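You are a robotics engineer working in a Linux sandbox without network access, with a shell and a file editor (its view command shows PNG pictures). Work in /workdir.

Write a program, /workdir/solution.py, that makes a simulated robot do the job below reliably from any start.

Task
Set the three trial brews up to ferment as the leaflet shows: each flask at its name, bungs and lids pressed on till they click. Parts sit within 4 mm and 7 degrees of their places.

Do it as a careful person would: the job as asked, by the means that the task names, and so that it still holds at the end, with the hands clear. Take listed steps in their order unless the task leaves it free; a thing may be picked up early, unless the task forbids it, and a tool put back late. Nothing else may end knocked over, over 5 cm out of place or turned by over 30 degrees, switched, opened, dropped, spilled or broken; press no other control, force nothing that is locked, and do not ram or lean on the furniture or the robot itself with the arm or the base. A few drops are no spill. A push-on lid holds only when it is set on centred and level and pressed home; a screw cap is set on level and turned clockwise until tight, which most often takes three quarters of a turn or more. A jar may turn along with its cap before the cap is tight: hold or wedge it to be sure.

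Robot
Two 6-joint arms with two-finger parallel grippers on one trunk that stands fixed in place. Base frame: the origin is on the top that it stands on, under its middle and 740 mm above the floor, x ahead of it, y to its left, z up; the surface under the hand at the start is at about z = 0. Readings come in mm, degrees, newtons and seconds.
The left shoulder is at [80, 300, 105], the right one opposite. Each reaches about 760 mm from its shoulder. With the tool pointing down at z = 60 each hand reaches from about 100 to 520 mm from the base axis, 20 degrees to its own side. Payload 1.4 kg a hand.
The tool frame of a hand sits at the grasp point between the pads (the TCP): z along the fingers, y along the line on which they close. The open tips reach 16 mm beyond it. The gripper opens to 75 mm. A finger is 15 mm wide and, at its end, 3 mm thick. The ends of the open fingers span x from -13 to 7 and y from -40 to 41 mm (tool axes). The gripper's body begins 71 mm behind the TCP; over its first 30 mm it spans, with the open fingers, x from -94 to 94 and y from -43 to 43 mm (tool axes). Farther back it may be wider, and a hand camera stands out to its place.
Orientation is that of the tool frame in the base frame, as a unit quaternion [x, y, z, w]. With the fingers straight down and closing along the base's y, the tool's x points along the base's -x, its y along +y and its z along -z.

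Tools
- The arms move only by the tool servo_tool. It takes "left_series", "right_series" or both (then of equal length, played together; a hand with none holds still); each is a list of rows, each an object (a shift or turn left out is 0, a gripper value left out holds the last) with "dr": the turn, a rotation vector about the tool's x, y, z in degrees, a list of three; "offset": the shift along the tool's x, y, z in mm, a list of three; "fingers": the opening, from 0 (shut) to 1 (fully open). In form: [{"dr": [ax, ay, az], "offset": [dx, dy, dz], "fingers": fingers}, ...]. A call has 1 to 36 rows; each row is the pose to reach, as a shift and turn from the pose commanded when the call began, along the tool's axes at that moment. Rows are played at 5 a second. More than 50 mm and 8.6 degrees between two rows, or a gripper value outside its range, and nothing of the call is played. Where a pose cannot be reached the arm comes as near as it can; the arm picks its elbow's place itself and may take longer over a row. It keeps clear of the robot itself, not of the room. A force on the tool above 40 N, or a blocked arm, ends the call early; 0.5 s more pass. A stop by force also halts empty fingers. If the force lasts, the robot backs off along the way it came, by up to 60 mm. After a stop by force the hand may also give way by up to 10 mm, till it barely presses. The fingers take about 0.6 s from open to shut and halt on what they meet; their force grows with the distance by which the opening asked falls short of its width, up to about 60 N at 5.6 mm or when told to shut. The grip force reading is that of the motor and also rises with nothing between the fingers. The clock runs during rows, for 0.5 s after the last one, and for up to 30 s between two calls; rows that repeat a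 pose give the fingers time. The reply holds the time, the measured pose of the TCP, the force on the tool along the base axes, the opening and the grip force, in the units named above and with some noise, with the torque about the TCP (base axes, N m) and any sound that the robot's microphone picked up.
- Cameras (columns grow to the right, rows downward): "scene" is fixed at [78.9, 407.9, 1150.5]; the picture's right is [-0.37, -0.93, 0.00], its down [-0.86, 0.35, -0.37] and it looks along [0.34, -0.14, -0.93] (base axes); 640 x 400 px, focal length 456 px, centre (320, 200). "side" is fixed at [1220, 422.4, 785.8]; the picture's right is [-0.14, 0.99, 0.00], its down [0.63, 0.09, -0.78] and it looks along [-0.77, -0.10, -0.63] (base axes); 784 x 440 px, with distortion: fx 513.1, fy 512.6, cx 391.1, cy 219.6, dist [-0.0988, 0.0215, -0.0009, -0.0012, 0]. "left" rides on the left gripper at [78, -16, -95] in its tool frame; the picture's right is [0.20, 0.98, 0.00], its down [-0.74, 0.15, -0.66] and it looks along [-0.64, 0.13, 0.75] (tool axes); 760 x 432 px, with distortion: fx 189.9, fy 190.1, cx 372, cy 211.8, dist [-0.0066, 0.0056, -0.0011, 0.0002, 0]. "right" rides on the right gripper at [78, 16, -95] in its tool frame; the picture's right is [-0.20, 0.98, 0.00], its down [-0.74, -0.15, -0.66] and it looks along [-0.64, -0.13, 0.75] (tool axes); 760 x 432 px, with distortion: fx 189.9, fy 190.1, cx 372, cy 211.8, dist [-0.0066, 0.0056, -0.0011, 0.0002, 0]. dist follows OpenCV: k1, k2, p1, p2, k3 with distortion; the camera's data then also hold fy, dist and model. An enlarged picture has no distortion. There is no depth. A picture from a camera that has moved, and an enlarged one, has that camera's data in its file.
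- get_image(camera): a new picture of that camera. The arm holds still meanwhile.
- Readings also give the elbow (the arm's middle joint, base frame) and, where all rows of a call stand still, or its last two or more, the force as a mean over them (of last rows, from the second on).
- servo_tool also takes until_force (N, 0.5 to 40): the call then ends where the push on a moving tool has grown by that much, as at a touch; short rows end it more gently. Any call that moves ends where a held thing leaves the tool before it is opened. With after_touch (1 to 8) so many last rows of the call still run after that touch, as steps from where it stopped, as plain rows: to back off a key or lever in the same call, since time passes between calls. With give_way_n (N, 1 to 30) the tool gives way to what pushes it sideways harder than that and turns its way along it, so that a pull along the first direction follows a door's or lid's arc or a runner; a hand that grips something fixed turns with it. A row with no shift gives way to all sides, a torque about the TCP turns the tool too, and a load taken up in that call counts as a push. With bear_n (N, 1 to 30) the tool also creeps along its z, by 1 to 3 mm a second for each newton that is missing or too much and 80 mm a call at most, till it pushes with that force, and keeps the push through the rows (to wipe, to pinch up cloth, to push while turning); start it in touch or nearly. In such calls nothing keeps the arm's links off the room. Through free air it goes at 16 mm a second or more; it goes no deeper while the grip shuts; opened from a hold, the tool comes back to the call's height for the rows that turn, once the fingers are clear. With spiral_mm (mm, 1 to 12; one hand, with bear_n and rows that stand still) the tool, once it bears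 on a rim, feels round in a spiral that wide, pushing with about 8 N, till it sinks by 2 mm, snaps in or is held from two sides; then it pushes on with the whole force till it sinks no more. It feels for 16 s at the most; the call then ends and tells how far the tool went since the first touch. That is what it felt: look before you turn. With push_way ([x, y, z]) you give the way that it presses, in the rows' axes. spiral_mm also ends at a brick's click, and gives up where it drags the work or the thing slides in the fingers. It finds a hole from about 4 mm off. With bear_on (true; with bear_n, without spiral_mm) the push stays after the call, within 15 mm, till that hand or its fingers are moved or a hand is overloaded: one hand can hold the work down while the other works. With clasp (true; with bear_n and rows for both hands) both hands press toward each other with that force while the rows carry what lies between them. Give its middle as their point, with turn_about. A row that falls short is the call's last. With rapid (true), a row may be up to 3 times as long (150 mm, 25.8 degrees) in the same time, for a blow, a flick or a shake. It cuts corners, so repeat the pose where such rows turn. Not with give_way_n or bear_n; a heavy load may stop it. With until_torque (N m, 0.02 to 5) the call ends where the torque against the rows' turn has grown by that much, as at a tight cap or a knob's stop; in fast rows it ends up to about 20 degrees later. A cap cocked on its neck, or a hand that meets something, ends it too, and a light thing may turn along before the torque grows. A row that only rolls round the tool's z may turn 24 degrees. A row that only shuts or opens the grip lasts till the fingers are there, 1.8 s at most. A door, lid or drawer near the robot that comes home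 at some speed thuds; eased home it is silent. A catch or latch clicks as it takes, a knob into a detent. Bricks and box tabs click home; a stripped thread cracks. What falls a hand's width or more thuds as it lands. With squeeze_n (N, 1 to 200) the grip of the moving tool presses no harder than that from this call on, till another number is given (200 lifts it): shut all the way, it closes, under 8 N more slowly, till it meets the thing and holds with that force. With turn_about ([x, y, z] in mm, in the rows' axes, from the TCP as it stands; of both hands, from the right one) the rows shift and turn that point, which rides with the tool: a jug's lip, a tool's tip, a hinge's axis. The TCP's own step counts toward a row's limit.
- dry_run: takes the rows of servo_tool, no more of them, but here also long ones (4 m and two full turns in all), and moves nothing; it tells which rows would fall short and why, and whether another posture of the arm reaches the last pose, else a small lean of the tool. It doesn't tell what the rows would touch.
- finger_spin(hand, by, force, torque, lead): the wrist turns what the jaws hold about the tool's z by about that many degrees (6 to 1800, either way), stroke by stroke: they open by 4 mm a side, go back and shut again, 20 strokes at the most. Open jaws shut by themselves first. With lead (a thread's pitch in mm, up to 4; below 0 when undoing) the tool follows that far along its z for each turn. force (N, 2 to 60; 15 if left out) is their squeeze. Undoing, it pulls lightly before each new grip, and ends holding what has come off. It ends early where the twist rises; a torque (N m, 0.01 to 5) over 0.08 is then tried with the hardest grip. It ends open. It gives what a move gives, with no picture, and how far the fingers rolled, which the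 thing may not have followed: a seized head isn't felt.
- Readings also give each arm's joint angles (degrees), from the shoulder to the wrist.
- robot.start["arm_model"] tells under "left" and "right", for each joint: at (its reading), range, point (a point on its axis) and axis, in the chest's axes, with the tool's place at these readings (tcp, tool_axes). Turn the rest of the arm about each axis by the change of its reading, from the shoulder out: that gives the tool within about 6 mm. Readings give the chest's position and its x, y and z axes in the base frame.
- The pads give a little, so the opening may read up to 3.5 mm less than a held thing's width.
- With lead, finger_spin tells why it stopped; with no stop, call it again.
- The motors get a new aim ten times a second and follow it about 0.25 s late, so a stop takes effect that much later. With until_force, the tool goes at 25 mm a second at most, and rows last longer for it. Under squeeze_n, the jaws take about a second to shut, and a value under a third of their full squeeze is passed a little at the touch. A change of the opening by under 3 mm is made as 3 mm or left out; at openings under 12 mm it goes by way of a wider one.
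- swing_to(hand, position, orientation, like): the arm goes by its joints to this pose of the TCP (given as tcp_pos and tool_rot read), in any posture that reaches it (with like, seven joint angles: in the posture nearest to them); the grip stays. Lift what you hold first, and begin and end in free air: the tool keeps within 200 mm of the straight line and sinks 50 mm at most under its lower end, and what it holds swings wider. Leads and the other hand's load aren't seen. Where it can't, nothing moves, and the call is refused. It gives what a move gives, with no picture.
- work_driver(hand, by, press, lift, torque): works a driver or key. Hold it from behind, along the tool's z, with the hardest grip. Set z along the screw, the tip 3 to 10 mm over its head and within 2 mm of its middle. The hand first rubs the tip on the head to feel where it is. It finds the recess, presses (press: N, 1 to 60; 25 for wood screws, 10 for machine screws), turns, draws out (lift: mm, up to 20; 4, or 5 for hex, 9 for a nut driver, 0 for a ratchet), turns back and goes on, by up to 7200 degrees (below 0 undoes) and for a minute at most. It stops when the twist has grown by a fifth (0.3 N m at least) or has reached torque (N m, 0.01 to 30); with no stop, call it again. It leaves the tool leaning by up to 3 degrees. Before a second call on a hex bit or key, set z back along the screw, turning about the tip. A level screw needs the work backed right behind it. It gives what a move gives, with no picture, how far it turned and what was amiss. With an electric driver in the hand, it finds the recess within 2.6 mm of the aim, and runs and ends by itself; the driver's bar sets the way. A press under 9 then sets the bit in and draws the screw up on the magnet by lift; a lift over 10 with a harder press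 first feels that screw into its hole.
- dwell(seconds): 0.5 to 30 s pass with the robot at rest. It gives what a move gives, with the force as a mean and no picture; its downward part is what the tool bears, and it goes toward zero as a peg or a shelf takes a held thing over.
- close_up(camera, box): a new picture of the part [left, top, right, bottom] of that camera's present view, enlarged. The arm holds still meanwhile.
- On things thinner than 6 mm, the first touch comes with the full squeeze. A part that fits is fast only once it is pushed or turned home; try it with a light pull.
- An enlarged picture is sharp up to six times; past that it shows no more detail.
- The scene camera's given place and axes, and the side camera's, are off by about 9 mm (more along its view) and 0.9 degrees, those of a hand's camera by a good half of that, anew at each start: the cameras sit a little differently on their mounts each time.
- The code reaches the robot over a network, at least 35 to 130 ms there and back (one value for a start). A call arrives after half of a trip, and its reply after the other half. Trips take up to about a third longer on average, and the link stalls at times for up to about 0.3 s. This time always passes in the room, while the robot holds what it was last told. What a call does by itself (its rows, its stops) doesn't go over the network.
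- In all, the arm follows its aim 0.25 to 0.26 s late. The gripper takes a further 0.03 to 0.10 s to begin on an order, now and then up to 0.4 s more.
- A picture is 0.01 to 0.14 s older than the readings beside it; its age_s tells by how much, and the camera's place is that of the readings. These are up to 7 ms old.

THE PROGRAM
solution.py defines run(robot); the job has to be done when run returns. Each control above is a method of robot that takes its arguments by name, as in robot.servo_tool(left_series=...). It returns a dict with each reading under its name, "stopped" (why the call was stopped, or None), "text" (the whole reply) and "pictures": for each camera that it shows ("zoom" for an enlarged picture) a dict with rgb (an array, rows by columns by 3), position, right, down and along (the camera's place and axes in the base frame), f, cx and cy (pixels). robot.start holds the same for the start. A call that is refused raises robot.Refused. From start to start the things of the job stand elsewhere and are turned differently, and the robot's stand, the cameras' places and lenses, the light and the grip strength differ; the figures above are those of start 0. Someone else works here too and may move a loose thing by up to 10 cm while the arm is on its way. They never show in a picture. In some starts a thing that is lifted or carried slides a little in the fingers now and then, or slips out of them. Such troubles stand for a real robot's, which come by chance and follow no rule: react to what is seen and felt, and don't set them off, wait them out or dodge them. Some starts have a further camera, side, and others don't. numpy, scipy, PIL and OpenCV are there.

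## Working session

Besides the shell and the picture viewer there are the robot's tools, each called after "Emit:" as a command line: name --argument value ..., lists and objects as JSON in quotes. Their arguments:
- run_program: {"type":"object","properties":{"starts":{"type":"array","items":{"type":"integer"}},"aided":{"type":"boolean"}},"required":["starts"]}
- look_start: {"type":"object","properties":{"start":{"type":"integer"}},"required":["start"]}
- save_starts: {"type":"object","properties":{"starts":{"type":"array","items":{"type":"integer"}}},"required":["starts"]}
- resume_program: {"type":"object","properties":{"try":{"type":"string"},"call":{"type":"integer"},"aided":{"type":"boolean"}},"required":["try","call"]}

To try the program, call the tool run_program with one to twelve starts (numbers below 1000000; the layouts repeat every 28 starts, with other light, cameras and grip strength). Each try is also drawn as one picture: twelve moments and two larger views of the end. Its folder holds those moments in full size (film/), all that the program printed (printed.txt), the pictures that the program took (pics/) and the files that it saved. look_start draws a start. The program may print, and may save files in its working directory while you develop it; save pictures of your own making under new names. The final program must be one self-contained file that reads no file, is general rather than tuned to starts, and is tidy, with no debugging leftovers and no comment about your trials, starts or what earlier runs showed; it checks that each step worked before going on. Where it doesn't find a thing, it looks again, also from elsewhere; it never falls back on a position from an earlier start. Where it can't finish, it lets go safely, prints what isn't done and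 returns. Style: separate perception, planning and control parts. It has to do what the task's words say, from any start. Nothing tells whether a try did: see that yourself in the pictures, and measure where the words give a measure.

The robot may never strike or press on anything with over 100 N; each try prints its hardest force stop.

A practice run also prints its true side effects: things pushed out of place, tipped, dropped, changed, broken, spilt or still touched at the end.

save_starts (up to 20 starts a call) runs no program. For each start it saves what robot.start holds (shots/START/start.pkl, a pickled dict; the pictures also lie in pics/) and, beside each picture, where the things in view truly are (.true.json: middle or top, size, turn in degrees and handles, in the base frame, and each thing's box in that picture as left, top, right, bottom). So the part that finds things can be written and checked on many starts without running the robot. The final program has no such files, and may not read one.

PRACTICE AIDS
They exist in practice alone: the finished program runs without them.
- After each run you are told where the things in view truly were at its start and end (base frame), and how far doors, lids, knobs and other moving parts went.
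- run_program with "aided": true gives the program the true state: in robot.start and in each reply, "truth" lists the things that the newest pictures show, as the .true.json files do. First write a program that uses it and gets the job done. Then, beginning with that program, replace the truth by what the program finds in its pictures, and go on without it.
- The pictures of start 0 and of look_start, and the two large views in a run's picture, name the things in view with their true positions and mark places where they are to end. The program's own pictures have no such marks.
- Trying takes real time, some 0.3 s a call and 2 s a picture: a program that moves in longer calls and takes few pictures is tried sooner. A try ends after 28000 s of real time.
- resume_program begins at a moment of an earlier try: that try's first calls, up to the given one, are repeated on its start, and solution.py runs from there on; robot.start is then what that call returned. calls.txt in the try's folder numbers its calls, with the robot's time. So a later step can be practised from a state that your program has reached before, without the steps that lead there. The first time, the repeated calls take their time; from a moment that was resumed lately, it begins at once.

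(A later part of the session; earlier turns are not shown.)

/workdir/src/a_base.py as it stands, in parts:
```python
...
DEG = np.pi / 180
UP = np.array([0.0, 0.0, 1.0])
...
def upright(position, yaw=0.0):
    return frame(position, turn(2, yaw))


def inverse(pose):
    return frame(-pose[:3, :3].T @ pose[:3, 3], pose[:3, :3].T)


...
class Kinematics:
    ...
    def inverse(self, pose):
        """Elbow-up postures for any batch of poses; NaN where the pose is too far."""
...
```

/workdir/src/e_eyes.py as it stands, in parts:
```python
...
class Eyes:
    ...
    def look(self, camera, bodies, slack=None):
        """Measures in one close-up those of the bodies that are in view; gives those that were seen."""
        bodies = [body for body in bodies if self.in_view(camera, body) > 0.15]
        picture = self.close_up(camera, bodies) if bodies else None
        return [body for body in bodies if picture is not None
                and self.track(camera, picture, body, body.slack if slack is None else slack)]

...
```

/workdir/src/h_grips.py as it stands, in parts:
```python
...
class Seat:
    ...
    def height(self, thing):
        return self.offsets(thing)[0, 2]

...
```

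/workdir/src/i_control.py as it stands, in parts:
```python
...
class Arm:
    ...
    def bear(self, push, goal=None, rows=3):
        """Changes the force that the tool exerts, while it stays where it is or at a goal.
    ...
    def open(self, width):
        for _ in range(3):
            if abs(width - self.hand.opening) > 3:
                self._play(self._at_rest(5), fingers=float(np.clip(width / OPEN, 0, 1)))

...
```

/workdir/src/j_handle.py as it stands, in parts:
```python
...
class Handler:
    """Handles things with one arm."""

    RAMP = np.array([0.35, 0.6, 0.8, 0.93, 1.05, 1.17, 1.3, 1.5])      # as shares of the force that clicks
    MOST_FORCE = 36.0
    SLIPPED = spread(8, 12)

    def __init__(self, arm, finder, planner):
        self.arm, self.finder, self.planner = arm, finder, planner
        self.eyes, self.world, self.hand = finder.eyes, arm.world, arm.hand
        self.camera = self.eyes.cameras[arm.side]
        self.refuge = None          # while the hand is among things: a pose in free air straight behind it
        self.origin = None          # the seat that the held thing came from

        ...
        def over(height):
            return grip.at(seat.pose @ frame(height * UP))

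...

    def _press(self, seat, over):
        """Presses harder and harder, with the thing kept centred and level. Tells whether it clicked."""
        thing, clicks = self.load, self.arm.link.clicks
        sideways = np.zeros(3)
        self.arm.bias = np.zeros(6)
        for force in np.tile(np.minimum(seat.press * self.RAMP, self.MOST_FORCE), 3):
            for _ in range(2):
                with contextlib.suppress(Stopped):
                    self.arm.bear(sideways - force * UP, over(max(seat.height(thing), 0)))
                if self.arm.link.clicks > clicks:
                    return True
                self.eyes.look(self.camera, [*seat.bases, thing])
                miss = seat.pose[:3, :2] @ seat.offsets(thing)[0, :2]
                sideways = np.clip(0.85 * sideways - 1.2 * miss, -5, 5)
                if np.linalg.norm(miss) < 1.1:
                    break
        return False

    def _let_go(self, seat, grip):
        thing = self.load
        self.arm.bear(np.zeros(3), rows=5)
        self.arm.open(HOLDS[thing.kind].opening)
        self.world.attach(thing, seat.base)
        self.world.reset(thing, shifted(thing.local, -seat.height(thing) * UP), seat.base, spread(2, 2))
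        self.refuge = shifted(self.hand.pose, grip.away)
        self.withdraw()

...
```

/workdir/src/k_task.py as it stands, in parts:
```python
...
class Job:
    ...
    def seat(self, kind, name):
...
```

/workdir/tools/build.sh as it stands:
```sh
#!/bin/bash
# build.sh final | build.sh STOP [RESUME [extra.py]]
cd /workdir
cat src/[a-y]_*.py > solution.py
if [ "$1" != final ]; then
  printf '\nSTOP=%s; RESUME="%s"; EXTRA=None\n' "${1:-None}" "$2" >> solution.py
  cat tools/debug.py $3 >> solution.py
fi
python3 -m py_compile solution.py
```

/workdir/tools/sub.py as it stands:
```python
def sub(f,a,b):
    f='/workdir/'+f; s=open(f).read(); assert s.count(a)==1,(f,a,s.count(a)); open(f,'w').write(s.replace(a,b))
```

```bash
cd /workdir; cat src/f_find.py; sed -n 225,388p src/b_shapes.py
```

```text
# ======================================================================================
# PERCEPTION: finding things whose place isn't known
# ======================================================================================

def rim(half_length, half_width, height):
    """Points round a level rectangle."""
    sides = [(x, s * half_width, height) for x in np.linspace(-half_length, half_length, 9) for s in (-1, 1)]
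    ends = [(s * half_length, y, height) for y in np.linspace(-0.7, 0.7, 4) * half_width for s in (-1, 1)]
    return np.array(sides + ends)


class Marks:
    """Points in a thing that show its colour, and points just beside it. A round thing's x faces the camera."""

    def __init__(self, material, inside, beside, brightness=(0, 9), oblong=False, bench=0.8):
        """brightness: the least and the most, as a share of the bench's; bench: how much it counts beside it."""
        self.material, self.inside, self.beside = MATERIAL_INDEX[material], np.vstack(inside), np.vstack(beside)
        self.brightness, self.oblong, self.bench = brightness, oblong, bench
        self.radius = np.hypot(*self.inside[:, :2].T).max()


MARKS = {
    "leaflet": Marks("paper", [rim(203, 90, 4), rim(203, 45, 130), rim(203, 1, 257)],
                     [rim(222, 110, 0), rim(222, 50, 130), rim(210, 0, 282)], (0.4, 9), oblong=True, bench=0),
    "stand": Marks("dark", [rim(192, 30, 20), rim(192, 52, 12)], [rim(216, 72, 12)], (0, 1.15), oblong=True),
    "holder": Marks("wood", [rim(92, 28, 24), rim(60, 28, 10)], [rim(118, 52, 16)], oblong=True),
    "water": Marks("blue", [ring(15, 114), ring(22, 112)], [ring(36, 110, 14)]),
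    **{name: Marks(name, [ring(33, 96, 9, 0.45), ring(33, 86, 8, 0.45), ring(33, 20, 4, 0.4)],
                   [ring(48, 10, 8, 0.5), ring(48, 115, 8, 0.5) * (-1, 1, 1)]) for name in BREWS},
    "bung": Marks("red", [ring(10, 27), ring(16, 24)], [ring(29, 20, 14)]),
    "lid": Marks("green", [ring(7, 10), ring(17, 9)], [ring(29, 6, 14)]),
    "float": Marks("yellow", [ring(6, 8, 5), ring(6, 17, 5), ring(6, 26, 5)], [ring(21, 15, 14)]),
}


class Scan:
    """Looks through a whole picture for the colours of things that stand on the bench."""

    AREA = np.stack(np.meshgrid(np.arange(-150, 1050, 7.0), np.arange(-850, 950, 7.0), 0), -1)[:, :, 0]

    def __init__(self, eyes, camera, ignore=()):
        """Leaves out the robot, and the known things but for those to ignore."""
        self.picture, self.rng = eyes.take(camera), eyes.rng
        self.to_camera, self.eye = inverse(camera.pose), camera.pose[:3, 3]
        self.smooth = cv2.GaussianBlur(self.picture.rgb, (0, 0), 0.6)
        self.bench = likeness(self.smooth, MATERIAL_INDEX["table"])
        brightness = self.smooth.sum(-1)
        self.brightness = brightness / np.median(brightness[self.bench >= min(0.9, self.bench.max())])
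        self.covered = np.zeros(brightness.shape, np.uint8)
        hulls, balls = eyes.robot_parts(camera)
        ball = np.vstack([ring(1, 0), ring(0.7, 0.7), ring(0.7, -0.7)])
        for x, y, z, radius in balls:
            self.cover(apply(self.to_camera, radius * ball + (x, y, z)))
        for hull in hulls + [hull for thing in eyes.world.things if thing not in ignore for hull in thing.hulls()]:
            self.cover(apply(self.to_camera, hull.corners))
        self.area = self._bench_area()
        self.tree = KDTree(self.area[:, :2])

    def _bench_area(self):
        """The points of the grid that lie on the bench, in view and not at its very edge."""
        points = apply(self.to_camera, self.AREA)
        in_view = self.picture.contains(points)
        hue = chroma(self.picture.colours(self.picture.project(points), self.smooth))
        bare = in_view & (np.linalg.norm(hue - MATERIAL_CHROMA[MATERIAL_INDEX["table"]], axis=-1) < 0.04)
        bare = cv2.morphologyEx(np.uint8(bare), cv2.MORPH_OPEN, np.ones((7, 7)), borderValue=0)
        _, labels, stats, _ = cv2.connectedComponentsWithStats(bare)
        sizes = stats[labels, cv2.CC_STAT_AREA] * bare
        bench = np.zeros_like(bare)
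        if sizes.any():
            cv2.fillConvexPoly(bench, cv2.convexHull(cv2.findNonZero(np.uint8(sizes > 0.15 * sizes.max()))), 1)
        return self.AREA[in_view & (cv2.erode(bench, np.ones((5, 5))) > 0)]

    def cover(self, corners):
        """Leaves out a convex solid, given in the camera's axes."""
        if corners[:, 2].min() > 15:
            cv2.fillConvexPoly(self.covered, cv2.convexHull(np.int32(self.picture.project(corners).round())), 1)

    def _maps(self, marks):
        """For each pixel: how well it suits the thing, how well its surroundings, and whether it is seen."""
        own = likeness(self.smooth, marks.material) ** 2
        own *= (self.brightness > marks.brightness[0]) & (self.brightness < marks.brightness[1])
        maps = np.dstack([own, (1 - marks.bench * (1 - self.bench)) * (1 - own), np.ones_like(own)])
        maps[self.covered > 0] = maps[[0, -1]] = maps[:, [0, -1]] = 0
        return np.float32(maps)

    def _sample(self, maps, points, spots):
        """The means of the maps over points, for each spot (x, y, yaw)."""
        placed = np.einsum("nij,mj->nmi", turn(2, spots[:, 2]), points) + spots[:, None] * (1, 1, 0)
        return self.picture.colours(self.picture.project(apply(self.to_camera, placed)), maps).mean(1)

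    def _scores(self, maps, marks, spots):
        if not marks.oblong:
            spots[:, 2] = np.arctan2(self.eye[1] - spots[:, 1], self.eye[0] - spots[:, 0])
        inside, beside = self._sample(maps, marks.inside, spots), self._sample(maps, marks.beside, spots)
        scores = inside[:, 0] / (0.3 + 0.7 * inside[:, 2]) * beside[:, 1] / (0.2 + 0.8 * beside[:, 2])
        return scores * np.isfinite(self.tree.query(spots[:, :2], distance_upper_bound=0.4 * marks.radius + 8)[0])

    def candidates(self, kind, most):
        """The likeliest poses of a kind of thing, in the camera's axes and best first."""
        marks = MARKS[kind]
        maps = self._maps(marks)
        if not len(self.area):
            return []
        seeds = self.area[self._sample(maps, np.array([(0, 0, marks.inside[:, 2].mean())]), self.area)[:, 0] > 0.3]
        if not len(seeds):
            return []
        scatter = np.array([0.3 * marks.radius + 3, 0.3 * marks.radius + 3, 0.5])
        spots = self.rng.choice(seeds, min(8 * len(seeds), 20000 if marks.oblong else 5000))
        spots[:, 2] = self.rng.uniform(0, np.pi, len(spots))
        spots += turn(2, spots[:, 2])[..., 0] * marks.radius * self.rng.uniform(-0.8, 0.8, (len(spots), 1))
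        for shrink in (1, 0.6, 0.35, 0.2, 0.1, 0.05, 0):
            scores = self._scores(maps, marks, spots)
            leaders = self._apart(spots, scores, 0.5 * marks.radius + 10, 2 * most + 8)
            best, best_scores = spots[leaders], scores[leaders]
            spots = np.repeat(best, 150 if marks.oblong else 30, axis=0)
            spots = np.vstack([best, spots + shrink * scatter * self.rng.standard_normal(spots.shape)])
        return [self.to_camera @ upright((*best[k, :2], 0), best[k, 2])
                for k in self._apart(best, best_scores, marks.radius + 12, most) if best_scores[k] > 0.12]

    @staticmethod
    def _apart(spots, scores, apart, most):
        kept, scores = [], scores.copy()
        while len(kept) < most and scores.max() > -1:
            kept.append(int(scores.argmax()))
            scores[np.linalg.norm(spots[:, :2] - spots[kept[-1], :2], axis=1) < apart] = -2
        return kept


class Finder:
    """Puts the things of the job into the world, and finds those again that have left their place."""

    COUNTS = {"stand": 1, "holder": 1, "bung": 3, "lid": 2, "float": 2, "water": 1, "leaflet": 1,
              "plum": 1, "cider": 1, "ginger": 1, "cup": 2, "tube": 1}
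    ON_BENCH = spread((60, 60, 0.3), (0.1, 0.1, 30))

    def __init__(self, eyes):
        self.eyes, self.world = eyes, eyes.world

    def missing(self):
        return [kind for kind, count in self.COUNTS.items() if len(self.world.all(kind)) < count]

    def search(self, camera):
        """Adds what the camera shows of the things that are still missing."""
        scan = Scan(self.eyes, camera)
        for kind in [kind for kind in self.missing() if kind in MARKS]:
            for seen in scan.candidates(kind, self.COUNTS[kind] + 3):
                if kind not in self.missing():
                    break
                found, sighting = self._confirm(camera, kind, camera.pose @ seen)
                if found in self.missing():
                    thing = self.world.add(Body(found, frame()), self.ON_BENCH)
                    self.world.things.append(thing)
                    self._stand_at(thing, camera, sighting)
                    for hull in thing.shape.hulls:
                        scan.cover(apply(sighting.pose, hull.corners))
        if self.world.all("holder"):
            self._search_holder(camera, self.world.one("holder"))

    def strayed(self, camera, picture):
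        """The things on the bench whose colour is missing where the picture should show it."""
        hidden, eye, strays = self.eyes.hidden_test(camera), camera.pose[:3, 3], []
        for thing in self.world.things:
            if thing.parent is None and thing.kind in MARKS and thing.kind != "leaflet":
                marks, pose = MARKS[thing.kind], thing.pose
                x, y, _ = eye - pose[:3, 3]
                points = apply(pose if marks.oblong else upright(pose[:3, 3], np.arctan2(y, x)), marks.inside)
                shown = camera.sees(points) & ~hidden(thing, points)
                size = marks.radius * picture.focal[0] / np.linalg.norm(eye - pose[:3, 3])
                if shown.mean() > 0.6 and size > 2:
                    colours = picture.colours(picture.project(apply(inverse(camera.pose), points[shown]))[None])
                    if likeness(colours, marks.material).mean() < 0.35:
                        strays.append(thing)
        return strays

    def find_again(self, thing, camera):
        """Looks for a thing on the bench, beginning near where it was."""
        riders = [other for other in self.world.things if other.root is thing]
        found = [camera.pose @ seen for seen in Scan(self.eyes, camera, riders).candidates(thing.kind, 4)]
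        for pose in sorted(found, key=lambda pose: np.linalg.norm(pose[:2, 3] - thing.pose[:2, 3])):
            kind, sighting = self._confirm(camera, thing.kind, pose, riders)
            if kind == thing.kind:
                self._stand_at(thing, camera, sighting)
                return True
        return False

    def _stand_at(self, thing, camera, sighting):
        pose = camera.pose @ sighting.pose
        self.world.reset(thing, upright(pose[:3, 3] * (1, 1, 0), yaw_of(pose)), None, self.ON_BENCH)
        self.eyes.believe(camera, thing, sighting)

    def _occupied(self, kind, pose, ignore=()):
        foot = apply(pose, SHAPES[kind].middle * (1, 1, 0) + (0, 0, 6))
        return any(hull.distance(foot) < 0 for thing in self.world.things if thing not in ignore
                   and thing.kind != "leaflet" for hull in thing.hulls())

    def _fit(self, camera, picture, kind, pose, sigmas, ignore=()):
        hidden, view = self.eyes.hidden_test(camera, ignore), camera.pose
        return EdgeFit(picture, SHAPES[kind], inverse(view) @ pose, np.diag(sigmas ** 2),
                       lambda points: hidden(None, apply(view, points)), self.eyes.rng).best()

    def _confirm(self, camera, kind, pose, ignore=()):
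        """What a close-up shows where a kind of thing seems to stand: its kind and sighting, or (None, None)."""
        marks, kinds = MARKS[kind], BREWS if kind in BREWS else (kind,)
        slack = 4 + 0.1 * marks.radius
        box = camera.box_round(apply(pose, SHAPES[kind].corners), 3 * slack)
        if box is None or self._occupied(kind, pose, ignore):
            return None, None
        picture, sigmas = self.eyes.take(camera, box), spread((slack, slack, 10), (1.2, 1.2, 4))
        fits = [(kind, self._fit(camera, picture, kind, pose @ upright((0, 0, 0), yaw), sigmas, ignore))
                for kind in kinds for yaw in ((0, np.pi) if marks.oblong else (0,))]
        fits = [(kind, sighting) for kind, sighting in fits if sighting and sighting.quality > Eyes.GOOD
                and not self._occupied(kind, camera.pose @ sighting.pose, ignore)]
        return max(fits, key=lambda fit: fit[1].quality, default=(None, None))

    def _search_holder(self, camera, holder):
        """The cups stand in their seats, and the tube in its socket, turned any way."""
        wanted = [("cup", [upright(seat)]) for seat in CUP_SEATS]
        wanted.append(("tube", [upright(TUBE_SEAT, yaw) for yaw in np.arange(12) * np.pi / 6]))
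        for kind, guesses in wanted:
            if any(np.linalg.norm(thing.local[:3, 3] - guesses[0][:3, 3]) < 20 for thing in self.world.all(kind)):
                continue
            corners = np.concatenate([apply(holder.pose @ guess, SHAPES[kind].corners) for guess in guesses])
            picture = self.eyes.close_up(camera, [holder], corners)
            if picture is None:
                continue
            fits = [self._fit(camera, picture, kind, holder.pose @ guess, spread(2.5, (1.5, 1.5, 12)))
                    for guess in guesses]
            best = max(filter(None, fits), key=lambda fit: fit.quality * min(fit.count, 70), default=None)
            if best is not None and best.quality > Eyes.GOOD:
                local = upright(guesses[0][:3, 3], yaw_of(inverse(holder.pose) @ camera.pose @ best.pose))
                thing = self.world.add(Body(kind, local, holder), spread((0.7, 0.7, 0.5), (1, 1, 5)))
                self.world.things.append(thing)
                self.eyes.believe(camera, thing, best)


        line = self.centre_line()
        tangents = unit(np.gradient(line, axis=0))
        across = np.cross(tangents, unit(eye - line))
        seen = np.linalg.norm(across, axis=1) > 0.35
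        return Outline.join([Outline(line + s * self.sizes[0] * unit(across), tangents, -s * unit(across),
                                     MATERIAL_INDEX["white"], ANY, seen) for s in (-1, 1)])


class Stroke:
    """A line that is an edge from wherever it is seen."""

    def __init__(self, corners, inward, material):
        self.corners, self.inward, self.material = np.array(corners, float), inward, MATERIAL_INDEX[material]

    def outline(self, eye):
        return Outline.join([Outline(a + np.linspace(0.12, 0.88, 9)[:, None] * (b - a), unit(b - a), self.inward,
                                     self.material, ANY, True) for a, b in itertools.pairwise(self.corners)])


class Shape:
    """What a kind of thing looks like (pieces) and the room that it takes (hulls)."""

    def __init__(self, pieces, hulls):
        self.pieces, self.hulls = pieces, hulls
        self.corners = np.concatenate([hull.corners for hull in hulls])
        self.middle = (self.corners.min(0) + self.corners.max(0)) / 2
        self.height = self.corners[:, 2].max()
        self.skin = np.concatenate([hull.skin(20) for hull in hulls])
        self.size = np.ptp(self.corners, axis=0).max()

    def outline(self, eye):
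        return Outline.join([piece.outline(eye) for piece in self.pieces])


class Squashed:
    """A shape that is pressed to a share of its size along an axis."""

    def __init__(self, shape, axis, share):
        self.shape, self.matrix = shape, np.eye(3) - (1 - share) * np.outer(axis, axis)

    def outline(self, eye):
        plain = self.shape.outline(np.linalg.solve(self.matrix, eye))
        return Outline(plain.points @ self.matrix, plain.tangents @ self.matrix, plain.inward @ self.matrix,
                       plain.inner, plain.outer, plain.seen)


BREWS = ("cider", "plum", "ginger")
VESSELS = BREWS + ("water",)
WELLS = {"cider": (-145, 6, 8), "plum": (-40, 6, 8), "ginger": (65, 6, 8), "water": (155, 6, 8)}
STAND_TOP = 24.0
CUP_SEATS = ((-75, 0, 10), (-5, 0, 10))
FLOAT_SEAT = (0, 0, 35)
TUBE_SEAT = (70, 0, 5)
TUBE_SPAN = 90.0


def flask_shape(liquid):
    return Shape([Lathe([(0, 0, liquid, ""), (33, 0, liquid, ""), (34.5, 3, liquid, ""), (34.5, 16, liquid, "|"),
                         (34.5, 32, liquid, ""), (36.25, 39.5, "paper", "o|"), (36.25, 75.9, liquid, "o"),
                         (34.5, 84, liquid, "|"), (34.5, 105.5, "any", "o"), (34.5, 110, "any", "|"),
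                         (18, 127, "any", "o|"), (18, 151, "any", ""), (19.2, 151, "any", "|"),
                         (19.2, 155, "any", "o"), (14.4, 155, "any", "o"), (14.4, 130, "any", "")])],
                 [round_hull([(36, 0), (36, 109), (18, 127)]), round_hull([(18, 127), (19, 155)])])


def stand_shape():
    pieces = [Block((400, 110, STAND_TOP), "dark")]
    for name, (x, _, _) in WELLS.items():
        pieces += [Patch((x, -43.6, STAND_TOP), (35.1, 8.2), name), Patch((x, 50, STAND_TOP), (34.2, 3.6), name)]
    return Shape(pieces, [box_hull((-200, -55, 0), (200, 55, STAND_TOP))])


def leaflet_shape():
    card = Block((420, 193, 265), "paper", top_width=6)
    return Shape([card], [card.hull])


SHAPES = {
    "stand": stand_shape(),
    **{name: flask_shape(name) for name in BREWS},
    "water": Shape([Lathe([(0, 0, "any", ""), (25.1, 0, "any", ""), (25.1, 8, "any", "|"), (25.1, 92, "any", ""),
                           (25.1, 104, "blue", ""), (26, 104, "blue", "o|"), (26, 115, "blue", "o"),
                           (10.4, 115, "blue", "o"), (8, 112.6, "blue", "")])],
                   [round_hull([(26, 0), (26, 115)])]),
    "bung": Shape([Lathe([(0, 0, "red", ""), (11.8, 0, "red", "o|"), (13.8, 7.5, "red", "|"), (13.8, 16, "red", ""),
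                          (19, 16, "red", "o|"), (19, 28, "red", "o"), (6.6, 28, "red", "o"), (5.2, 26.6, "red", "")],
                         step=2.5)],
                  [round_hull([(12, 0), (14, 16)]), round_hull([(19, 16), (19, 28)])]),
    "float": Shape([Lathe([(0, 0, "yellow", ""), (10.5, 0, "yellow", "o|"), (10.5, 30, "yellow", "o"),
                           (0, 30, "yellow", "")], step=2.0)],
                   [round_hull([(10.5, 0), (10.5, 30)])]),
    "lid": Shape([Lathe([(0, 0, "green", ""), (21.3, 0, "green", "o|"), (21.3, 11.5, "green", "o"),
                         (0, 11.5, "green", "")], step=2.5)],
                 [round_hull([(21.3, 0), (21.3, 11.5)])]),
    "cup": Shape([Lathe([(0, 0, "white", ""), (3.2, 0, "white", "o|"), (4.8, 3.5, "white", "|"), (4.8, 22, "white", ""),
                         (11, 22, "any", "|"), (17, 28, "white", "o|"), (17, 84, "white", "o"),
                         (14, 84, "white", "o"), (14, 30, "white", "")])],
                 [round_hull([(4.8, 0), (4.8, 22)]), round_hull([(11, 22), (17, 28), (17, 84)])]),
    "holder": Shape([Block((200, 70, 32), "wood"),
                     Lathe([(0, 32, "wood", ""), (11, 32, "wood", "|"), (11, 70, "wood", "o"), (6, 70, "wood", "")],
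                           TUBE_SEAT[:2])],
                    [box_hull((-100, -35, 0), (100, 35, 32)), round_hull([(11, 32), (11, 70)], TUBE_SEAT[:2])]),
    "tube": Shape([Pipe(4.8, TUBE_SPAN, 161, 16.5, 122),
                   Lathe([(0, 96, "white", ""), (3.2, 96, "white", "o|"), (4.8, 100, "white", "|"),
                          (4.8, 116, "white", ""), (8, 116, "white", "o|"), (8, 120, "white", "o"),
                          (4.8, 120, "white", "")], (TUBE_SPAN, 0))],
                  [round_hull([(5, 0), (5, 160)]), box_hull((-5, -5, 154), (TUBE_SPAN + 5, 5, 166)),
                   round_hull([(5, 96), (8, 118), (5, 160)], (TUBE_SPAN, 0))]),
    "leaflet": leaflet_shape(),
}


# ======================================================================================
# MODEL: the room that the robot takes
# ======================================================================================

def open_fingers_shape():
    """The open fingers' edges as the hand's own camera sees them."""
    outer = np.array([(7, 39.3, 15.4), (7.3, 43.9, -12.5), (8.8, 53, -36)])
    inner = np.array([(6.7, 37.2, 16), (-4.8, 37.3, 16.2), (-17.2, 37.4, 3.4), (-32.4, 38.2, -13.2)])
    strokes = [Stroke(line * (1, s, 1), (0, s * way, 0), "dark") for line, way in ((outer, -1), (inner, 1))
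               for s in (-1, 1)]
    return Shape(strokes, [box_hull((-32, -53, -36), (10, 53, 16))])


OPEN = 75.0
# A finger in tool axes as (x, thickness, z): its tip, and the rest up to the gripper's body.
FINGER_PARTS = (((7, 2.5, 16), (-6, 2.5, 16), (7, 6.5, -12), (-32, 4, -12)),
                ((7, 6.5, -12), (-32, 4, -12), (7, 28, -68), (-50, 28, -68), (-100, 20, -68), (-100, 14, -62)))
FINGER_HULLS = [(s, Hull([(x, s * y, z) for x, thick, z in part for y in (0, thick)]))
                for s in (-1, 1) for part in FINGER_PARTS]
GRIPPER_BODY = box_hull((-100, -56, -105), (6, 56, -68))
LINK_BALLS = ([(1, (0, 0, z), 44) for z in range(44, 221, 44)] + [(1, (0, 0, 264), 56)]
              + [(2, (x, 0, min(x, 60)), 42) for x in range(35, 246, 35)]
              + [(3, (x, 0, z), 44) for x, z in ((0, -10), (0, -45), (0, -74), (35, -45), (60, -70))]
              + [(5, (0, 0, z), 42) for z in (-25, -50)])
MAST = [round_hull([(50, 0), (50, 25), (40, 90)]),
        Hull([(x + dx, y, z) for x, z in ((3, 80), (-170, 600)) for dx in (-22, 22) for y in (-22, 22)])]


def finger_hulls(opening):
    return [hull.moved(frame((0, s * opening / 2, 0))) for s, hull in FINGER_HULLS]


def camera_balls(kinematics):
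    """The hand camera and its stick in tool axes, as x, y, z and radius."""
    y = -18 * kinematics.sign
    return np.array([(86, y, -105, 18)] + [(x, y * (x + 44) / 130, -118 + 0.15 * x, 9) for x in (10, 25, 40, 55, 70)])


def link_balls(kinematics, q):
    """The arm's links as x, y, z and radius, for any batch of postures."""
    origins, rotations, _ = kinematics.links(q)
    links, centres, radii = (np.array(column) for column in zip(*LINK_BALLS))
    centres = origins[..., links, :] + np.einsum("...nij,nj->...ni", rotations[..., links, :, :], centres)
    return np.concatenate([centres, np.broadcast_to(radii[:, None], centres.shape[:-1] + (1,))], -1)


def foot_hulls(kinematics):
    """The plate and the column that an arm stands on."""
    x, y, _ = kinematics.base
    return [box_hull((x - 38, y - 100, 0), (x + 38, y + 100, 8)), round_hull([(52, 0), (60, 140)], (x, y))]
```

View /workdir/start0/pics/000_scene.png

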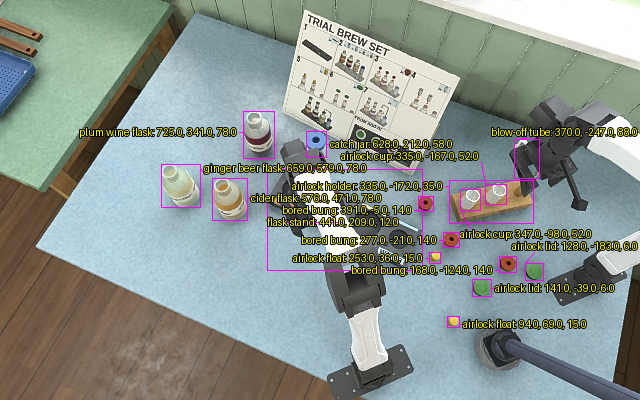

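```bash
cd /workdir; cat > /tmp/e.py <<'EOF'
exec(open('tools/sub.py').read())
s=open('src/j_handle.py').read()
a=s.index('    def _press(self'); b=s.index('    def _let_go')
s=s[:a]+'''    def _press(self, seat, over):
        """Presses, with the thing kept centred and level, and twists it to and fro. Tells whether it clicked."""
        thing, clicks = self.load, self.arm.link.clicks
        self.arm.bias = np.zeros(6)
        for share, twist in self.PRESSING:
            twisted = seat.pose @ upright((0, 0, 0), twist * DEG) @ inverse(seat.pose)
            with contextlib.suppress(Stopped):
                self.arm.bear(-share * seat.press * UP, twisted @ over(max(seat.height(thing), 0)))
            if self.arm.link.clicks > clicks:
                return True
            self.eyes.look(self.camera, [*seat.bases, thing])
        return False

'''+s[b:]
s=s.replace('''    RAMP = np.array([0.35, 0.6, 0.8, 0.93, 1.05, 1.17, 1.3, 1.5])      # as shares of the force that clicks
    MOST_FORCE = 36.0
''','''    # Pushes, as shares of the force that clicks, with twists in degrees.
    PRESSING = [(0.35, 0), (0.6, 0), (0.8, 0), (0.95, 0), (1, 5), (1, -5), (1.05, 6), (1.05, -6), (1.1, 6),
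                (0.4, 0), (0.8, 0), (1, -6), (1.1, 6), (1.15, -6), (1.15, 6), (1.18, -7), (1.18, 7)]
''')
open('src/j_handle.py','w').write(s)
EOF
python3 /tmp/e.py; tools/build.sh 9 /workdir/runs/031_start0/ck_352.pkl
```

```text
(no output)
```

Emit:
resume_program --try "runs/031_start0" --call 352 --aided true

```text
start 0: the program ran to its end; ended at 813 s after 398 calls; force stops 0; side effects: tb bung is still touched; picture: runs/033_start0/film.png
truly, at the start (base frame, mm): flask stand middle [441.0, 209.0, 12.0], turned -139.0 degrees; cider flask middle [576.0, 471.0, 78.0], turned -145.0 degrees; plum wine flask middle [725.0, 341.0, 78.0], turned -140.0 degrees; ginger beer flask middle [659.0, 579.0, 78.0], turned -106.0 degrees; catch jar middle [628.0, 212.0, 58.0], turned -134.0 degrees; airlock cup middle [347.0, -98.0, 52.0], turned -99.0 degrees; airlock float middle [253.0, 36.0, 15.0], turned -136.0 degrees; airlock cup middle [335.0, -167.0, 52.0], turned -99.0 degrees; airlock float middle [94.0, 69.0, 15.0], turned -147.0 degrees; blow-off tube middle [370.0, -247.0, 88.0], turned 173.0 degrees; bored bung middle [391.0, -5.0, 14.0], turned -153.0 degrees; bored bung middle [277.0, -21.0, 14.0], turned -101.0 degrees; bored bung middle [168.0, -124.0, 14.0], turned -133.0 degrees; airlock lid middle [141.0, -39.0, 6.0], turned -133.0 degrees; airlock lid middle [128.0, -183.0, 6.0], turned -140.0 degrees; airlock holder middle [335.0, -172.0, 35.0], turned -99.0 degrees
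truly, at the end (base frame, mm): flask stand middle [441.0, 209.0, 12.0], turned -139.0 degrees; cider flask middle [555.0, 300.0, 86.0], turned -168.0 degrees; plum wine flask middle [473.0, 231.0, 86.0], turned -159.0 degrees; ginger beer flask middle [393.0, 162.0, 86.0], turned -151.0 degrees; catch jar middle [328.0, 103.0, 66.0], turned -170.0 degrees; airlock cup middle [347.0, -98.0, 52.0], turned -99.0 degrees; airlock float middle [253.0, 36.0, 15.0], turned -136.0 degrees; airlock cup middle [335.0, -167.0, 52.0], turned -99.0 degrees; airlock float middle [94.0, 69.0, 15.0], turned -147.0 degrees; blow-off tube middle [370.0, -247.0, 88.0], turned 173.0 degrees; bored bung middle [563.0, 300.0, 263.0], turned -128.0 degrees; bored bung middle [393.0, 162.0, 161.0], turned -61.0 degrees; bored bung middle [473.0, 231.0, 161.0], turned -69.0 degrees; airlock lid middle [141.0, -39.0, 6.0], turned -133.0 degrees; airlock lid middle [128.0, -183.0, 6.0], turned -140.0 degrees; airlock holder middle [335.0, -172.0, 35.0], turned -99.0 degrees
<run_path>.Failure: too many tries
placed 0 calls 750 sim 813 real 649 wait 566 ["376 come_in: the arm can't reach there", "378 put: the arm can't reach there", "380 put: the arm can't reach there", '450 bear: stopped in row 4 (left hand): the arm was blocked; the commanded pose ', '458 bear: stopped in row 4 (left hand): the arm was blocked; the commanded pose ', '464 bear: stopped in row 4 (left hand): the arm was blocked; the commanded pose ', '470 bear: stopped in row 4 (left hand): the arm was blocked; the commanded pose ', '476 bear: stopped in row 4 (left hand): the arm was blocked; the commanded pose ']
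```

```bash
cd /workdir; head -120 runs/033_start0/log.txt | cut -c1-170
```

```text
[352 t0] place bung:ci
 chose ('bung', 'cider') 1.1 [384.1 -10.5]
 [352 t0] park R 1.22
 [352 t0] take L bung h-33/p30
  [353] round scene st ho tu ci 
  [355] round left ho tu gi cu cu bu bu 
  [357] round left ho tu wa cu cu bu 
  [358] left bung 83/84 at [385.2 -10.5  -0.1] tilt 0.0
  [359] glide miss [-0.8  1.7 -1.4] z 49.9
  [360] come_in miss [-2.6  2.1 -1.6] z 34.0
  [361] left bung 81/82 at [385.2 -10.5  -0.1] tilt 0.0
  [362] come_in miss [ 0.2 -0.4  0.6] z 36.2
  [363] left bung 83/83 at [385.2 -10.4  -0.1] tilt 0.0
  [364] shut 27.5 34.7
  [365] left bung 72/72 at [17.   0.4 31.7] tilt 0.9 w 27.5
  [366] glide miss [-2.   0.5 -2.8] z 63.5
  [367] left bung 71/71 at [16.9  0.4 31.7] tilt 1.2 w 27.4
 [367 t423] put L on cider
  leaving 0.97 h-1/p30
  [368] round scene st tu pl ci gi 
  [370] round left ci bu 
  [372] round left 
  [373] scene cider 68/68 off [[1.2, -0.7, 38.1]] tilt [-0.2  0.2] w 34.2
  [374] side cider 64/64, bung 51/49 off [[1.2, -1.3, 37.7]] tilt [-0.2  0.2] w 34.2
  [375] left cider 26/66, bung NO 39/45 off [[4.6, 0.1, 34.8]] tilt [-0.1  0.2] w 34.2
  [376] side bung 47/46 off [[5.1, 0.3, 35.5]] tilt [-0.   0.1] w 34.2
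  FAIL come_in the arm can't reach there
  true [('cider fl', [554.0, 300.0, 86.0], [8.0, 163.0]), ('bored bu', [549.0, 301.0, 196.0], [181.0, 210.0])]
 [376 t431] recover the arm can't reach there
 [376 t431] put L on cider
  leaving 0.49 h-2/p30
  [377] round scene st tu gi 
  [378] round left ci 
  true [('cider fl', [554.0, 300.0, 86.0], [8.0, 163.0]), ('bored bu', [549.0, 301.0, 196.0], [181.0, 210.0])]
  FAIL put the arm can't reach there
 [378 t431] recover the arm can't reach there
 [378 t431] put L on cider
  leaving 0.46 h-2/p30
  [379] round scene st tu gi 
  [380] round left ci 
  true [('cider fl', [554.0, 300.0, 86.0], [8.0, 163.0]), ('bored bu', [549.0, 301.0, 196.0], [181.0, 210.0])]
  FAIL put the arm can't reach there
[380 t431] recover the arm can't reach there
leaving 0.95 h-35/p30
[380 t431] put L on bench
 leaving 0.95 h-35/p30
 [381] round scene st tu gi 
 [383] round left tu cu 
 [385] round left ho tu wa cu cu 
 [386] side bung 63/70 off [[-1.3, 2.4, 31.8]] tilt [ 0.6 -0.8] w 34.3
 [387] left bung NO 39/43 off [[-1.2, 2.4, 31.8]] tilt [ 0.6 -0.8] w 34.3
 [388] side bung 64/69 off [[-1.3, 2.5, 31.9]] tilt [ 0.5 -0.9] w 34.3
 [389] come_in miss [-1.9  2.  -2.4] z 47.6
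 [390] left bung NO 38/42 off [[-1.7, 2.0, 11.5]] tilt [ 0.5 -0.3] w 34.3
 [391] side bung 62/65 off [[-1.7, 1.8, 11.8]] tilt [ 0.5 -0.4] w 34.3
 [391 t443] _lower L on bench 
  [392] glide miss [-0.9  0.8  0.4] z 36.4
  [393] left bung 40/46 off [[-4.2, 2.8, 2.2]] tilt [ 0.5 -0.7] w 34.3
  [394] bear -2.0 [384.   -8.5  36.3] F [0.0, 0.1, 1.4]
 [394 t447] _let_go L on bench h-35/p30
  [395] bear 0.0 [384.4  -8.2  36.7] F [3.1, -3.1, 0.4]
  [397] glide miss [ 0.6  0.8 -1.3] z 74.8
 [398] left bung 84/84 off [[-3.7, 2.1, -0.1]] tilt [ 0.3 -0. ]
 true [('bored bu', [392.0, -4.0, 14.0], [0.0, 28.0])]
[398 t453] place bung:ci
 chose ('bung', 'cider') 0.93 [381.7  -8.4]
 [398 t453] park R 1.22
 [398 t453] take L bung h-8/p35
  [399] round scene st tu pl ci gi 
  [401] round left ho tu wa cu cu bu 
  [403] round left st gi wa cu bu 
  [404] left bung 84/84 at [381.9  -8.3  -0. ] tilt 0.2
  [405] glide miss [-2.3  1.1 -0.9] z 50.2
  [406] come_in miss [-1.8  1.5 -2.4] z 33.1
  [407] left bung 79/78 at [381.8  -8.3   0.1] tilt 0.3
  [408] come_in miss [-0.6 -0.8 -0.7] z 34.8
  [409] left bung 81/81 at [381.8  -8.3   0.1] tilt 0.3
  [410] shut 28.6 35.6
  [411] left bung 76/76 at [17.1 -0.7 30.6] tilt 0.4 w 28.6
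  [412] glide miss [ 0.1  2.5 -3.9] z 61.3
  [413] left bung 73/73 at [17.1 -0.7 30.6] tilt 0.8 w 28.6
 [413 t472] put L on cider
  leaving 0.98 h3/p35
  [414] round scene st tu pl ci gi 
  [416] round left ci bu 
  [418] round left ci 
  [419] scene cider 71/71 off [[1.3, -0.2, 34.6]] tilt [-0.4 -0.3] w 28.6
  [420] side cider 65/64, bung 62/64 off [[1.6, -0.1, 34.8]] tilt [-0.4 -0.3] w 28.6
  [421] left cider 68/68, bung 70/70 off [[1.5, -0.2, 35.2]] tilt [-0.4 -0.3] w 28.6
  [422] come_in miss [-1.3  0.2 -4.1] z 208.3
  [423] left cider 64/65, bung 68/68 off [[1.8, 0.4, 26.4]] tilt [-0.7 -0.2] w 35.9
  [424] come_in miss [-0.4 -0.3 -2.2] z 205.6
  [425] left cider 64/64, bung 69/69 off [[0.8, 0.8, 23.5]] tilt [-0.6 -0.4] w 36.2
  [426] come_in miss [-0.7  1.   1.4] z 207.7
  [427] left cider 66/66, bung 71/71 off [[1.2, -0.5, 25.8]] tilt [-0.   0.2] w 36.2
  [428] come_in miss [-0.1  1.3 -0.3] z 205.6
  [429] left cider 64/64, bung 71/71 off [[0.4, -0.9, 23.4]] tilt [ 0.1 -0. ] w 36.2
  [429 t490] _lower L on cider 
   [430] glide miss [-0.6 -0.4 -0.6] z 193.6
   [431] left cider 60/59, bung 64/65 off [[0.8, -0.2, 11.8]] tilt [-0.3  0. ] w 36.2
  [431 t492] _press L on cider 
   [433] bear -9.8 [542.1 298.3 182. ] F [1.1, -0.1, 4.7]
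   [434] left cider 51/51, bung 71/72 off [[1.6, -0.0, 0.5]] tilt [-1.2 -0.4] w 36.2
   [436] bear -16.8 [540.4 295.8 180.6] F [-0.8, -0.3, 14.7]
   [437] left cider 51/51, bung 72/73 off [[1.7, 0.1, 0.3]] tilt [-0.1  0. ] w 36.2
   [438] bear -22.4 [540.4 298.2 184.3] F [-1.4, -0.5, 22.0]
   [439] left cider 50/50, bung 73/74 off [[2.1, 0.2, 0.8]] tilt [-0.1 -0. ] w 36.2
   [440] bear -26.6 [541.6 297.2 178.5] F [0.4, -0.2, 25.6]
   [441] left cider 51/51, bung 73/73 off [[1.4, -0.1, -0.1]] tilt [-0.3 -0.1] w 36.2
   [442] bear -28.0 [541.5 296.1 180.9] F [-1.9, 0.8, 24.6]
   [443] left cider 51/51, bung 71/72 off [[1.6, -0.1, 0.2]] tilt [-0.2 -0.2] w 36.2
   [444] bear -28.0 [541.8 297.5 180.8] F [-0.1, -0.6, 26.3]
   [445] left cider 51/52, bung 72/72 off [[1.3, -0.6, 0.2]] tilt [-0.2 -0. ] w 36.2
   [446] bear -29.4 [541.8 296.6 180.6] F [-3.4, 1.6, 26.8]
   [447] left cider 50/52, bung 67/68 off [[1.2, -0.9, 0.1]] tilt [-0.  -0.1] w 36.2
   [448] bear -29.4 [541.7 298.5 180.8] F [-0.4, -0.7, 29.3]
   [449] left cider 51/50, bung 72/72 off [[1.8, -1.3, 0.0]] tilt [-0.2 -0.1] w 36.2
   !! 450 ['stopped in row 4 (left hand): the arm was blocked; the commanded pose is now the measured one']
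   FAIL bear stopped in row 4 (left hand): the arm was blocked; the commanded pose is now the measured one
   [451] left cider 50/49, bung 68/72 off [[0.7, -1.4, 0.5]] tilt [-0.   0.5] w 36.0
```

```bash
cd /workdir; sed -n 120,200p runs/033_start0/log.txt | cut -c1-150 | grep -v 'bear -' ; ls runs/033_start0/pics | head -30 | tr '\n' ' '; cat tools/mont.py; cat tools/dev.py | head -60
```

```text
   [451] left cider 50/49, bung 68/72 off [[0.7, -1.4, 0.5]] tilt [-0.   0.5] w 36.0
   [454] left cider 49/50, bung 65/66 off [[1.1, -1.3, 0.3]] tilt [-0.1  0.5] w 36.0
   [457] left cider 52/52, bung 67/68 off [[1.1, -1.4, 0.1]] tilt [0.1 0.4] w 36.0
   !! 458 ['stopped in row 4 (left hand): the arm was blocked; the commanded pose is now the measured one']
   FAIL bear stopped in row 4 (left hand): the arm was blocked; the commanded pose is now the measured one
   [459] left cider 52/52, bung 70/74 off [[0.6, -1.4, 0.5]] tilt [0.1 0.4] w 36.0
   !! 464 ['stopped in row 4 (left hand): the arm was blocked; the commanded pose is now the measured one']
   FAIL bear stopped in row 4 (left hand): the arm was blocked; the commanded pose is now the measured one
   [465] left cider 49/49, bung 63/67 off [[-0.2, -0.9, 0.3]] tilt [0.1 0.5] w 36.0
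   !! 470 ['stopped in row 4 (left hand): the arm was blocked; the commanded pose is now the measured one']
   FAIL bear stopped in row 4 (left hand): the arm was blocked; the commanded pose is now the measured one
   [471] left cider 53/53, bung 64/68 off [[-1.7, -1.4, -0.1]] tilt [0.8 0.5] w 36.0
   !! 476 ['stopped in row 4 (left hand): the arm was blocked; the commanded pose is now the measured one']
   FAIL bear stopped in row 4 (left hand): the arm was blocked; the commanded pose is now the measured one
   [477] left cider 52/52, bung 64/67 off [[-2.0, -0.6, -0.2]] tilt [0.7 0.7] w 36.0
   !! 483 ['stopped in row 3 (left hand): the arm was blocked; the commanded pose is now the measured one']
   FAIL bear stopped in row 3 (left hand): the arm was blocked; the commanded pose is now the measured one
   [484] left cider 53/53, bung 64/68 off [[-0.4, -0.8, -0.1]] tilt [0.5 0.4] w 35.9
   !! 490 ['stopped in row 3 (left hand): the arm was blocked; the commanded pose is now the measured one']
   FAIL bear stopped in row 3 (left hand): the arm was blocked; the commanded pose is now the measured one
   [491] left cider 51/50, bung 62/65 off [[-1.3, -0.2, -0.3]] tilt [0.3 0.5] w 35.9
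  [491 t556] _let_go L on cider h3/p35
   [492] bear 0.0 [543.9 296.1 180.9] F [-0.5, -0.3, 4.1]
   [494] glide miss [ -1.3  -0.9 -17.2] z 193.2
  [496] left cider 51/52, bung 84/85 off [[-1.2, -0.1, -0.4]] tilt [0.2 0.2]
  true [('cider fl', [554.0, 300.0, 86.0], [8.0, 163.0]), ('bored bu', [555.0, 299.0, 161.0], [147.0, 175.0])]
  FAIL put the bung doesn't sit as it should
[496 t564] recover the bung doesn't sit as it should
[496 t564] place bung:ci
 chose ('bung', 'cider') 0.73 [546.4 295.7]
 [496 t564] park R 1.22
 [496 t564] take L bung h-8/p35
  [497] round scene st tu gi 
  [498] round left ci bu bu 
  [500] round left ci bu bu 
  [501] left bung 89/90 at [ -1.5  -0.3 138.4] tilt 0.2
  [502] glide miss [-1.7  1.5 -1.6] z 193.6
  [503] come_in miss [ 0.4 -0.5 -3.7] z 178.3
  [504] left bung 92/92 at [ -1.3  -0.3 138.5] tilt 0.2
  [505] come_in miss [-1.5  0.4 -0.7] z 181.4
  [506] left bung 92/92 at [ -1.3  -0.2 138.6] tilt 0.2
  [507] shut 36.7 42.2
  [508] left bung 78/78 at [15.9 -0.6 30.5] tilt 0.2 w 36.7
  [509] glide miss [-0.4 -1.8 -2.7] z 218.3
  [510] left bung 81/81 at [15.9 -0.6 30.5] tilt 0.2 w 36.7
 [510 t580] put L on cider
  leaving 0.98 h-4/p35
  [511] round scene st ho tu gi 
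  [512] round left ci 
  [514] round left ci 
  [515] scene cider 62/59 off [[1.4, -0.1, 37.1]] tilt [-0.5 -0. ] w 36.7
  [516] side cider 64/63, bung 67/66 off [[1.2, -0.4, 36.9]] tilt [-0.5  0. ] w 36.7
  [517] left cider 69/70, bung 73/73 off [[1.1, -0.4, 37.0]] tilt [-0.5  0. ] w 36.7
  [518] come_in miss [-1.5  0.4 -2. ] z 209.5
  [519] left cider 64/65, bung 75/75 off [[2.3, 0.4, 27.8]] tilt [-0.7 -0.2] w 36.7
  [520] come_in miss [-0.4 -0.3 -2.8] z 202.8
  [521] left cider 61/61, bung 75/75 off [[0.5, 0.5, 21.1]] tilt [-0.3 -0.2] w 36.7
  [522] come_in miss [ 0.4  0.2 -0.7] z 205.9
  [523] left cider 63/63, bung 72/72 off [[0.1, -0.4, 24.5]] tilt [-0.4 -0.1] w 36.7
  [523 t591] _lower L on cider 
   [524] glide miss [-0.2  0.2 -0.2] z 199.6
   [525] left cider 61/61, bung 75/75 off [[0.6, -0.2, 18.1]] tilt [-0.4 -0.2] w 36.7
   [526] glide miss [-0.3 -0.7  0.1] z 193.6
   [527] left cider 60/60, bung 68/68 off [[0.5, 0.3, 12.3]] tilt [0.  0.1] w 36.7
  [527 t595] _press L on cider 
   [530] left cider 54/53, bung 74/74 off [[1.1, 0.5, 0.7]] tilt [-1.3 -0.5] w 36.7
   [533] left cider 53/53, bung 69/69 off [[0.8, 0.3, 0.1]] tilt [-0.2 -0.2] w 36.7
   [535] left cider 52/52, bung 74/74 off [[1.5, 0.6, 0.8]] tilt [-0.  -0.2] w 36.7
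   [537] left cider 53/53, bung 72/73 off [[0.7, 0.5, -0.0]] tilt [-0.  -0.1] w 36.7
   [539] left cider 53/53, bung 76/76 off [[0.9, 0.4, 0.1]] tilt [ 0.2 -0.2] w 36.7
   [541] left cider 52/52, bung 68/67 off [[0.4, -0.3, -0.1]] tilt [ 0.1 -0.1] w 36.7
   [543] left cider 51/51, bung 70/70 off [[0.3, 0.1, 0.0]] tilt [ 0.1 -0.3] w 36.7
395_zoom.json 395_zoom.png 396_scene.json 396_scene.png 398_left.json 398_left.png 400_left.json 400_left.png 401_zoom.json 401_zoom.png 404_zoom.json 404_zoom.png 406_zoom.json 406_zoom.png 408_zoom.json 408_zoom.png 410_zoom.json 410_zoom.png 411_scene.json 411_scene.png 413_left.json 413_left.png 415_left.json 415_left.png 416_zoom.json 416_zoom.png 417_zoom.json 417_zoom.png 418_zoom.json 418_zoom.png import sys
from PIL import Image, ImageDraw
out=sys.argv[1]; cols=int(sys.argv[2]); w=int(sys.argv[3]); files=sys.argv[4:]
ims=[Image.open(f).convert('RGB') for f in files]
ims=[im.resize((w,int(im.height*w/im.width)),Image.LANCZOS) for im in ims]
h=max(im.height for im in ims)
rows=(len(ims)+cols-1)//cols
s=Image.new('RGB',(w*cols,h*rows))
for i,im in enumerate(ims):
    ImageDraw.Draw(im).text((4,4),files[i].split('/')[-1],fill=(255,0,255))
    s.paste(im,((i%cols)*w,(i//cols)*h))
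s.save(out)
import sys,json,pickle,glob,time
exec(''.join(open(f).read() for f in sorted(glob.glob('/workdir/src/[a-y]_*.py'))))
np.set_printoptions(precision=2,suppress=True,linewidth=180)
def load(path):
    d=json.load(open(path[:-4]+'.json')); d['rgb']=cv2.imread(path)[:,:,::-1].copy(); return d
def draw(pic,items,scale=1,img=None):
    if img is None: img=cv2.resize(np.clip(pic.rgb,0,255).astype(np.uint8),None,fx=scale,fy=scale,interpolation=cv2.INTER_CUBIC)
    for shape,pose,col in items:
        if getattr(shape,'pieces',1):
            o=shape.outline(inverse(pose)[:3,3]); P=apply(pose,o.points[o.seen])
        else: P=apply(pose,shape.corners)
        P=P[pic.contains(P)]
        for u in (pic.project(P)+.5)*scale-.5: cv2.circle(img,(int(u[0]*16),int(u[1]*16)),16 if getattr(shape,'pieces',1) else 64,col,-1,cv2.LINE_AA,4)
    return img
def grid(imgs,cols,path,w=None):
    if w: imgs=[cv2.resize(i,(w,int(i.shape[0]*w/i.shape[1])),interpolation=cv2.INTER_AREA) for i in imgs]
    H=max(i.shape[0] for i in imgs);W=max(i.shape[1] for i in imgs);rows=(len(imgs)+cols-1)//cols
    s=np.zeros((H*rows,W*cols,3),np.uint8)
    for k,i in enumerate(imgs): s[k//cols*H:k//cols*H+i.shape[0],k%cols*W:k%cols*W+i.shape[1]]=i
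    cv2.imwrite(path,s[:,:,::-1])
KIND={'flask stand':'stand','cider flask':'cider','plum wine flask':'plum','ginger beer flask':'ginger','catch jar':'water','airlock cup':'cup','airlock float':'float','bored bung':'bung','airlock lid':'lid','airlock holder':'holder','blow-off tube':'tube','leaflet':'leaflet'}
def true_bodies(s):
    sys.path.insert(0,'/workdir/tools'); from truth import things
    out=[]
    for t in things(s):
        k=KIND[t['name']]; y=t['yaw']*DEG; p=np.array([*t['centre'][:2],t['foot_top_z'][0]])
        if k=='tube': y+=np.pi; p=p-46.3*np.array([np.cos(y),np.sin(y),0])
        out.append((k,upright(p,y)))
    return out
class _U(pickle.Unpickler):
    def persistent_load(s, p): return None if p in ('robot','none') else SHAPES[p[6:]] if p[:6] == 'shape:' else globals()[p[6:]]
def checkpoint(path): return _U(open(path,'rb')).load()
def picture_at(run, job, side='left', which=-1):
    cam=job.eyes.cameras[side]; want=(cam.parent.kinematics.forward(cam.parent.read)@cam.mount)[:3,3]
    fs=[f for f in sorted(glob.glob(run+'/pics/*zoom.json')) if np.linalg.norm(json.load(open(f))['position']-want)<.4]
    return Picture(load(fs[which][:-5]+'.png'),cam.balance), fs
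def pic_of(run,n,job,side='left'):
    """the first close-up of the hand camera after move n"""
    k=Kinematics(side); cam=job.eyes.cameras[side]; m=[m for m in pickle.load(open(f'{run}/moves.pkl','rb')) if m['n']<=n and m['side']==side][-1]
    J={f:json.load(open(f))['position'] for f in sorted(glob.glob(f'{run}/pics/*zoom.json'))}; want=(k.forward(m['read'])@cam.mount)[:3,3]
    f=min(J,key=lambda f:np.linalg.norm(J[f]-want)); return Picture(load(f[:-5]+'.png'),cam.balance),m,f
```

```bash
cd /workdir; grep -H 'shut' runs/0{2[0-9],3[0-3]}*/log.txt | cut -c1-80 | tail -32; grep -h 'side effects' -r runs/*/printed.txt | head; ls runs/033_start0; grep -n 'heard' runs/031*/log.txt runs/030*/log.txt runs/032*/log.txt | cut -c1-200
```

```text
runs/020_start0/log.txt:  [187] shut 29.4 31.6
runs/022_start0/log.txt: [185] shut 29.4 32.0
runs/024_start0/log.txt: [256] shut 32.5 16.5
runs/025_start0/log.txt: [300] shut 20.2 12.1
runs/025_start0/log.txt: [334] shut 40.6 28.9
runs/026_start0/log.txt: [258] shut 8.2 32.9
runs/027_start0/log.txt:  [55] shut 50.8 34.4
runs/027_start0/log.txt:  [93] shut 37.1 47.7
runs/028_start0/log.txt:  [95] shut 37.4 47.5
runs/028_start0/log.txt:  [137] shut 36.7 47.2
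runs/028_start0/log.txt:  [184] shut 38.1 47.1
runs/028_start0/log.txt:  [226] shut 29.2 33.9
runs/029_start0/log.txt: [228] shut 29.1 33.3
runs/031_start0/log.txt:  [228] shut 29.1 33.5
runs/031_start0/log.txt:  [276] shut 28.7 35.6
runs/031_start0/log.txt:  [364] shut 27.2 35.4
runs/031_start0/log.txt:  [381] shut 27.0 33.7
runs/031_start0/log.txt:  [396] shut 27.0 33.8
runs/031_start0/log.txt:  [413] shut 27.0 33.7
runs/031_start0/log.txt:  [430] shut 27.2 33.6
runs/031_start0/log.txt:  [447] shut 27.0 34.4
runs/031_start0/log.txt:  [462] shut 27.0 33.5
runs/033_start0/log.txt:  [364] shut 27.5 34.7
runs/033_start0/log.txt:  [410] shut 28.6 35.6
runs/033_start0/log.txt:  [507] shut 36.7 42.2
calls.txt
film
film.png
log.txt
moves.pkl
pics
printed.txt
solution.py
runs/031_start0/log.txt:49:   !! 262 ['heard: snap']
runs/031_start0/log.txt:140:   !! 348 ['heard: snap']
runs/030_start0/log.txt:13:!! 260 ['heard: snap']
runs/030_start0/log.txt:16:       [([394.0, 162.0, 86.0], [8.0, 163.0]), ([395.0, 163.0, 161.0], [147.0, 175.0])] F [0.5, -4.8, 23.6] ['heard: snap']
runs/032_start0/log.txt:20:!! 326 ['heard: snap']
runs/032_start0/log.txt:24:       [([474.0, 230.0, 86.0], [8.0, 163.0]), ([474.0, 230.0, 161.0], [147.0, 175.0])] F [1.7, 1.5, 24.2] ['heard: snap']
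```

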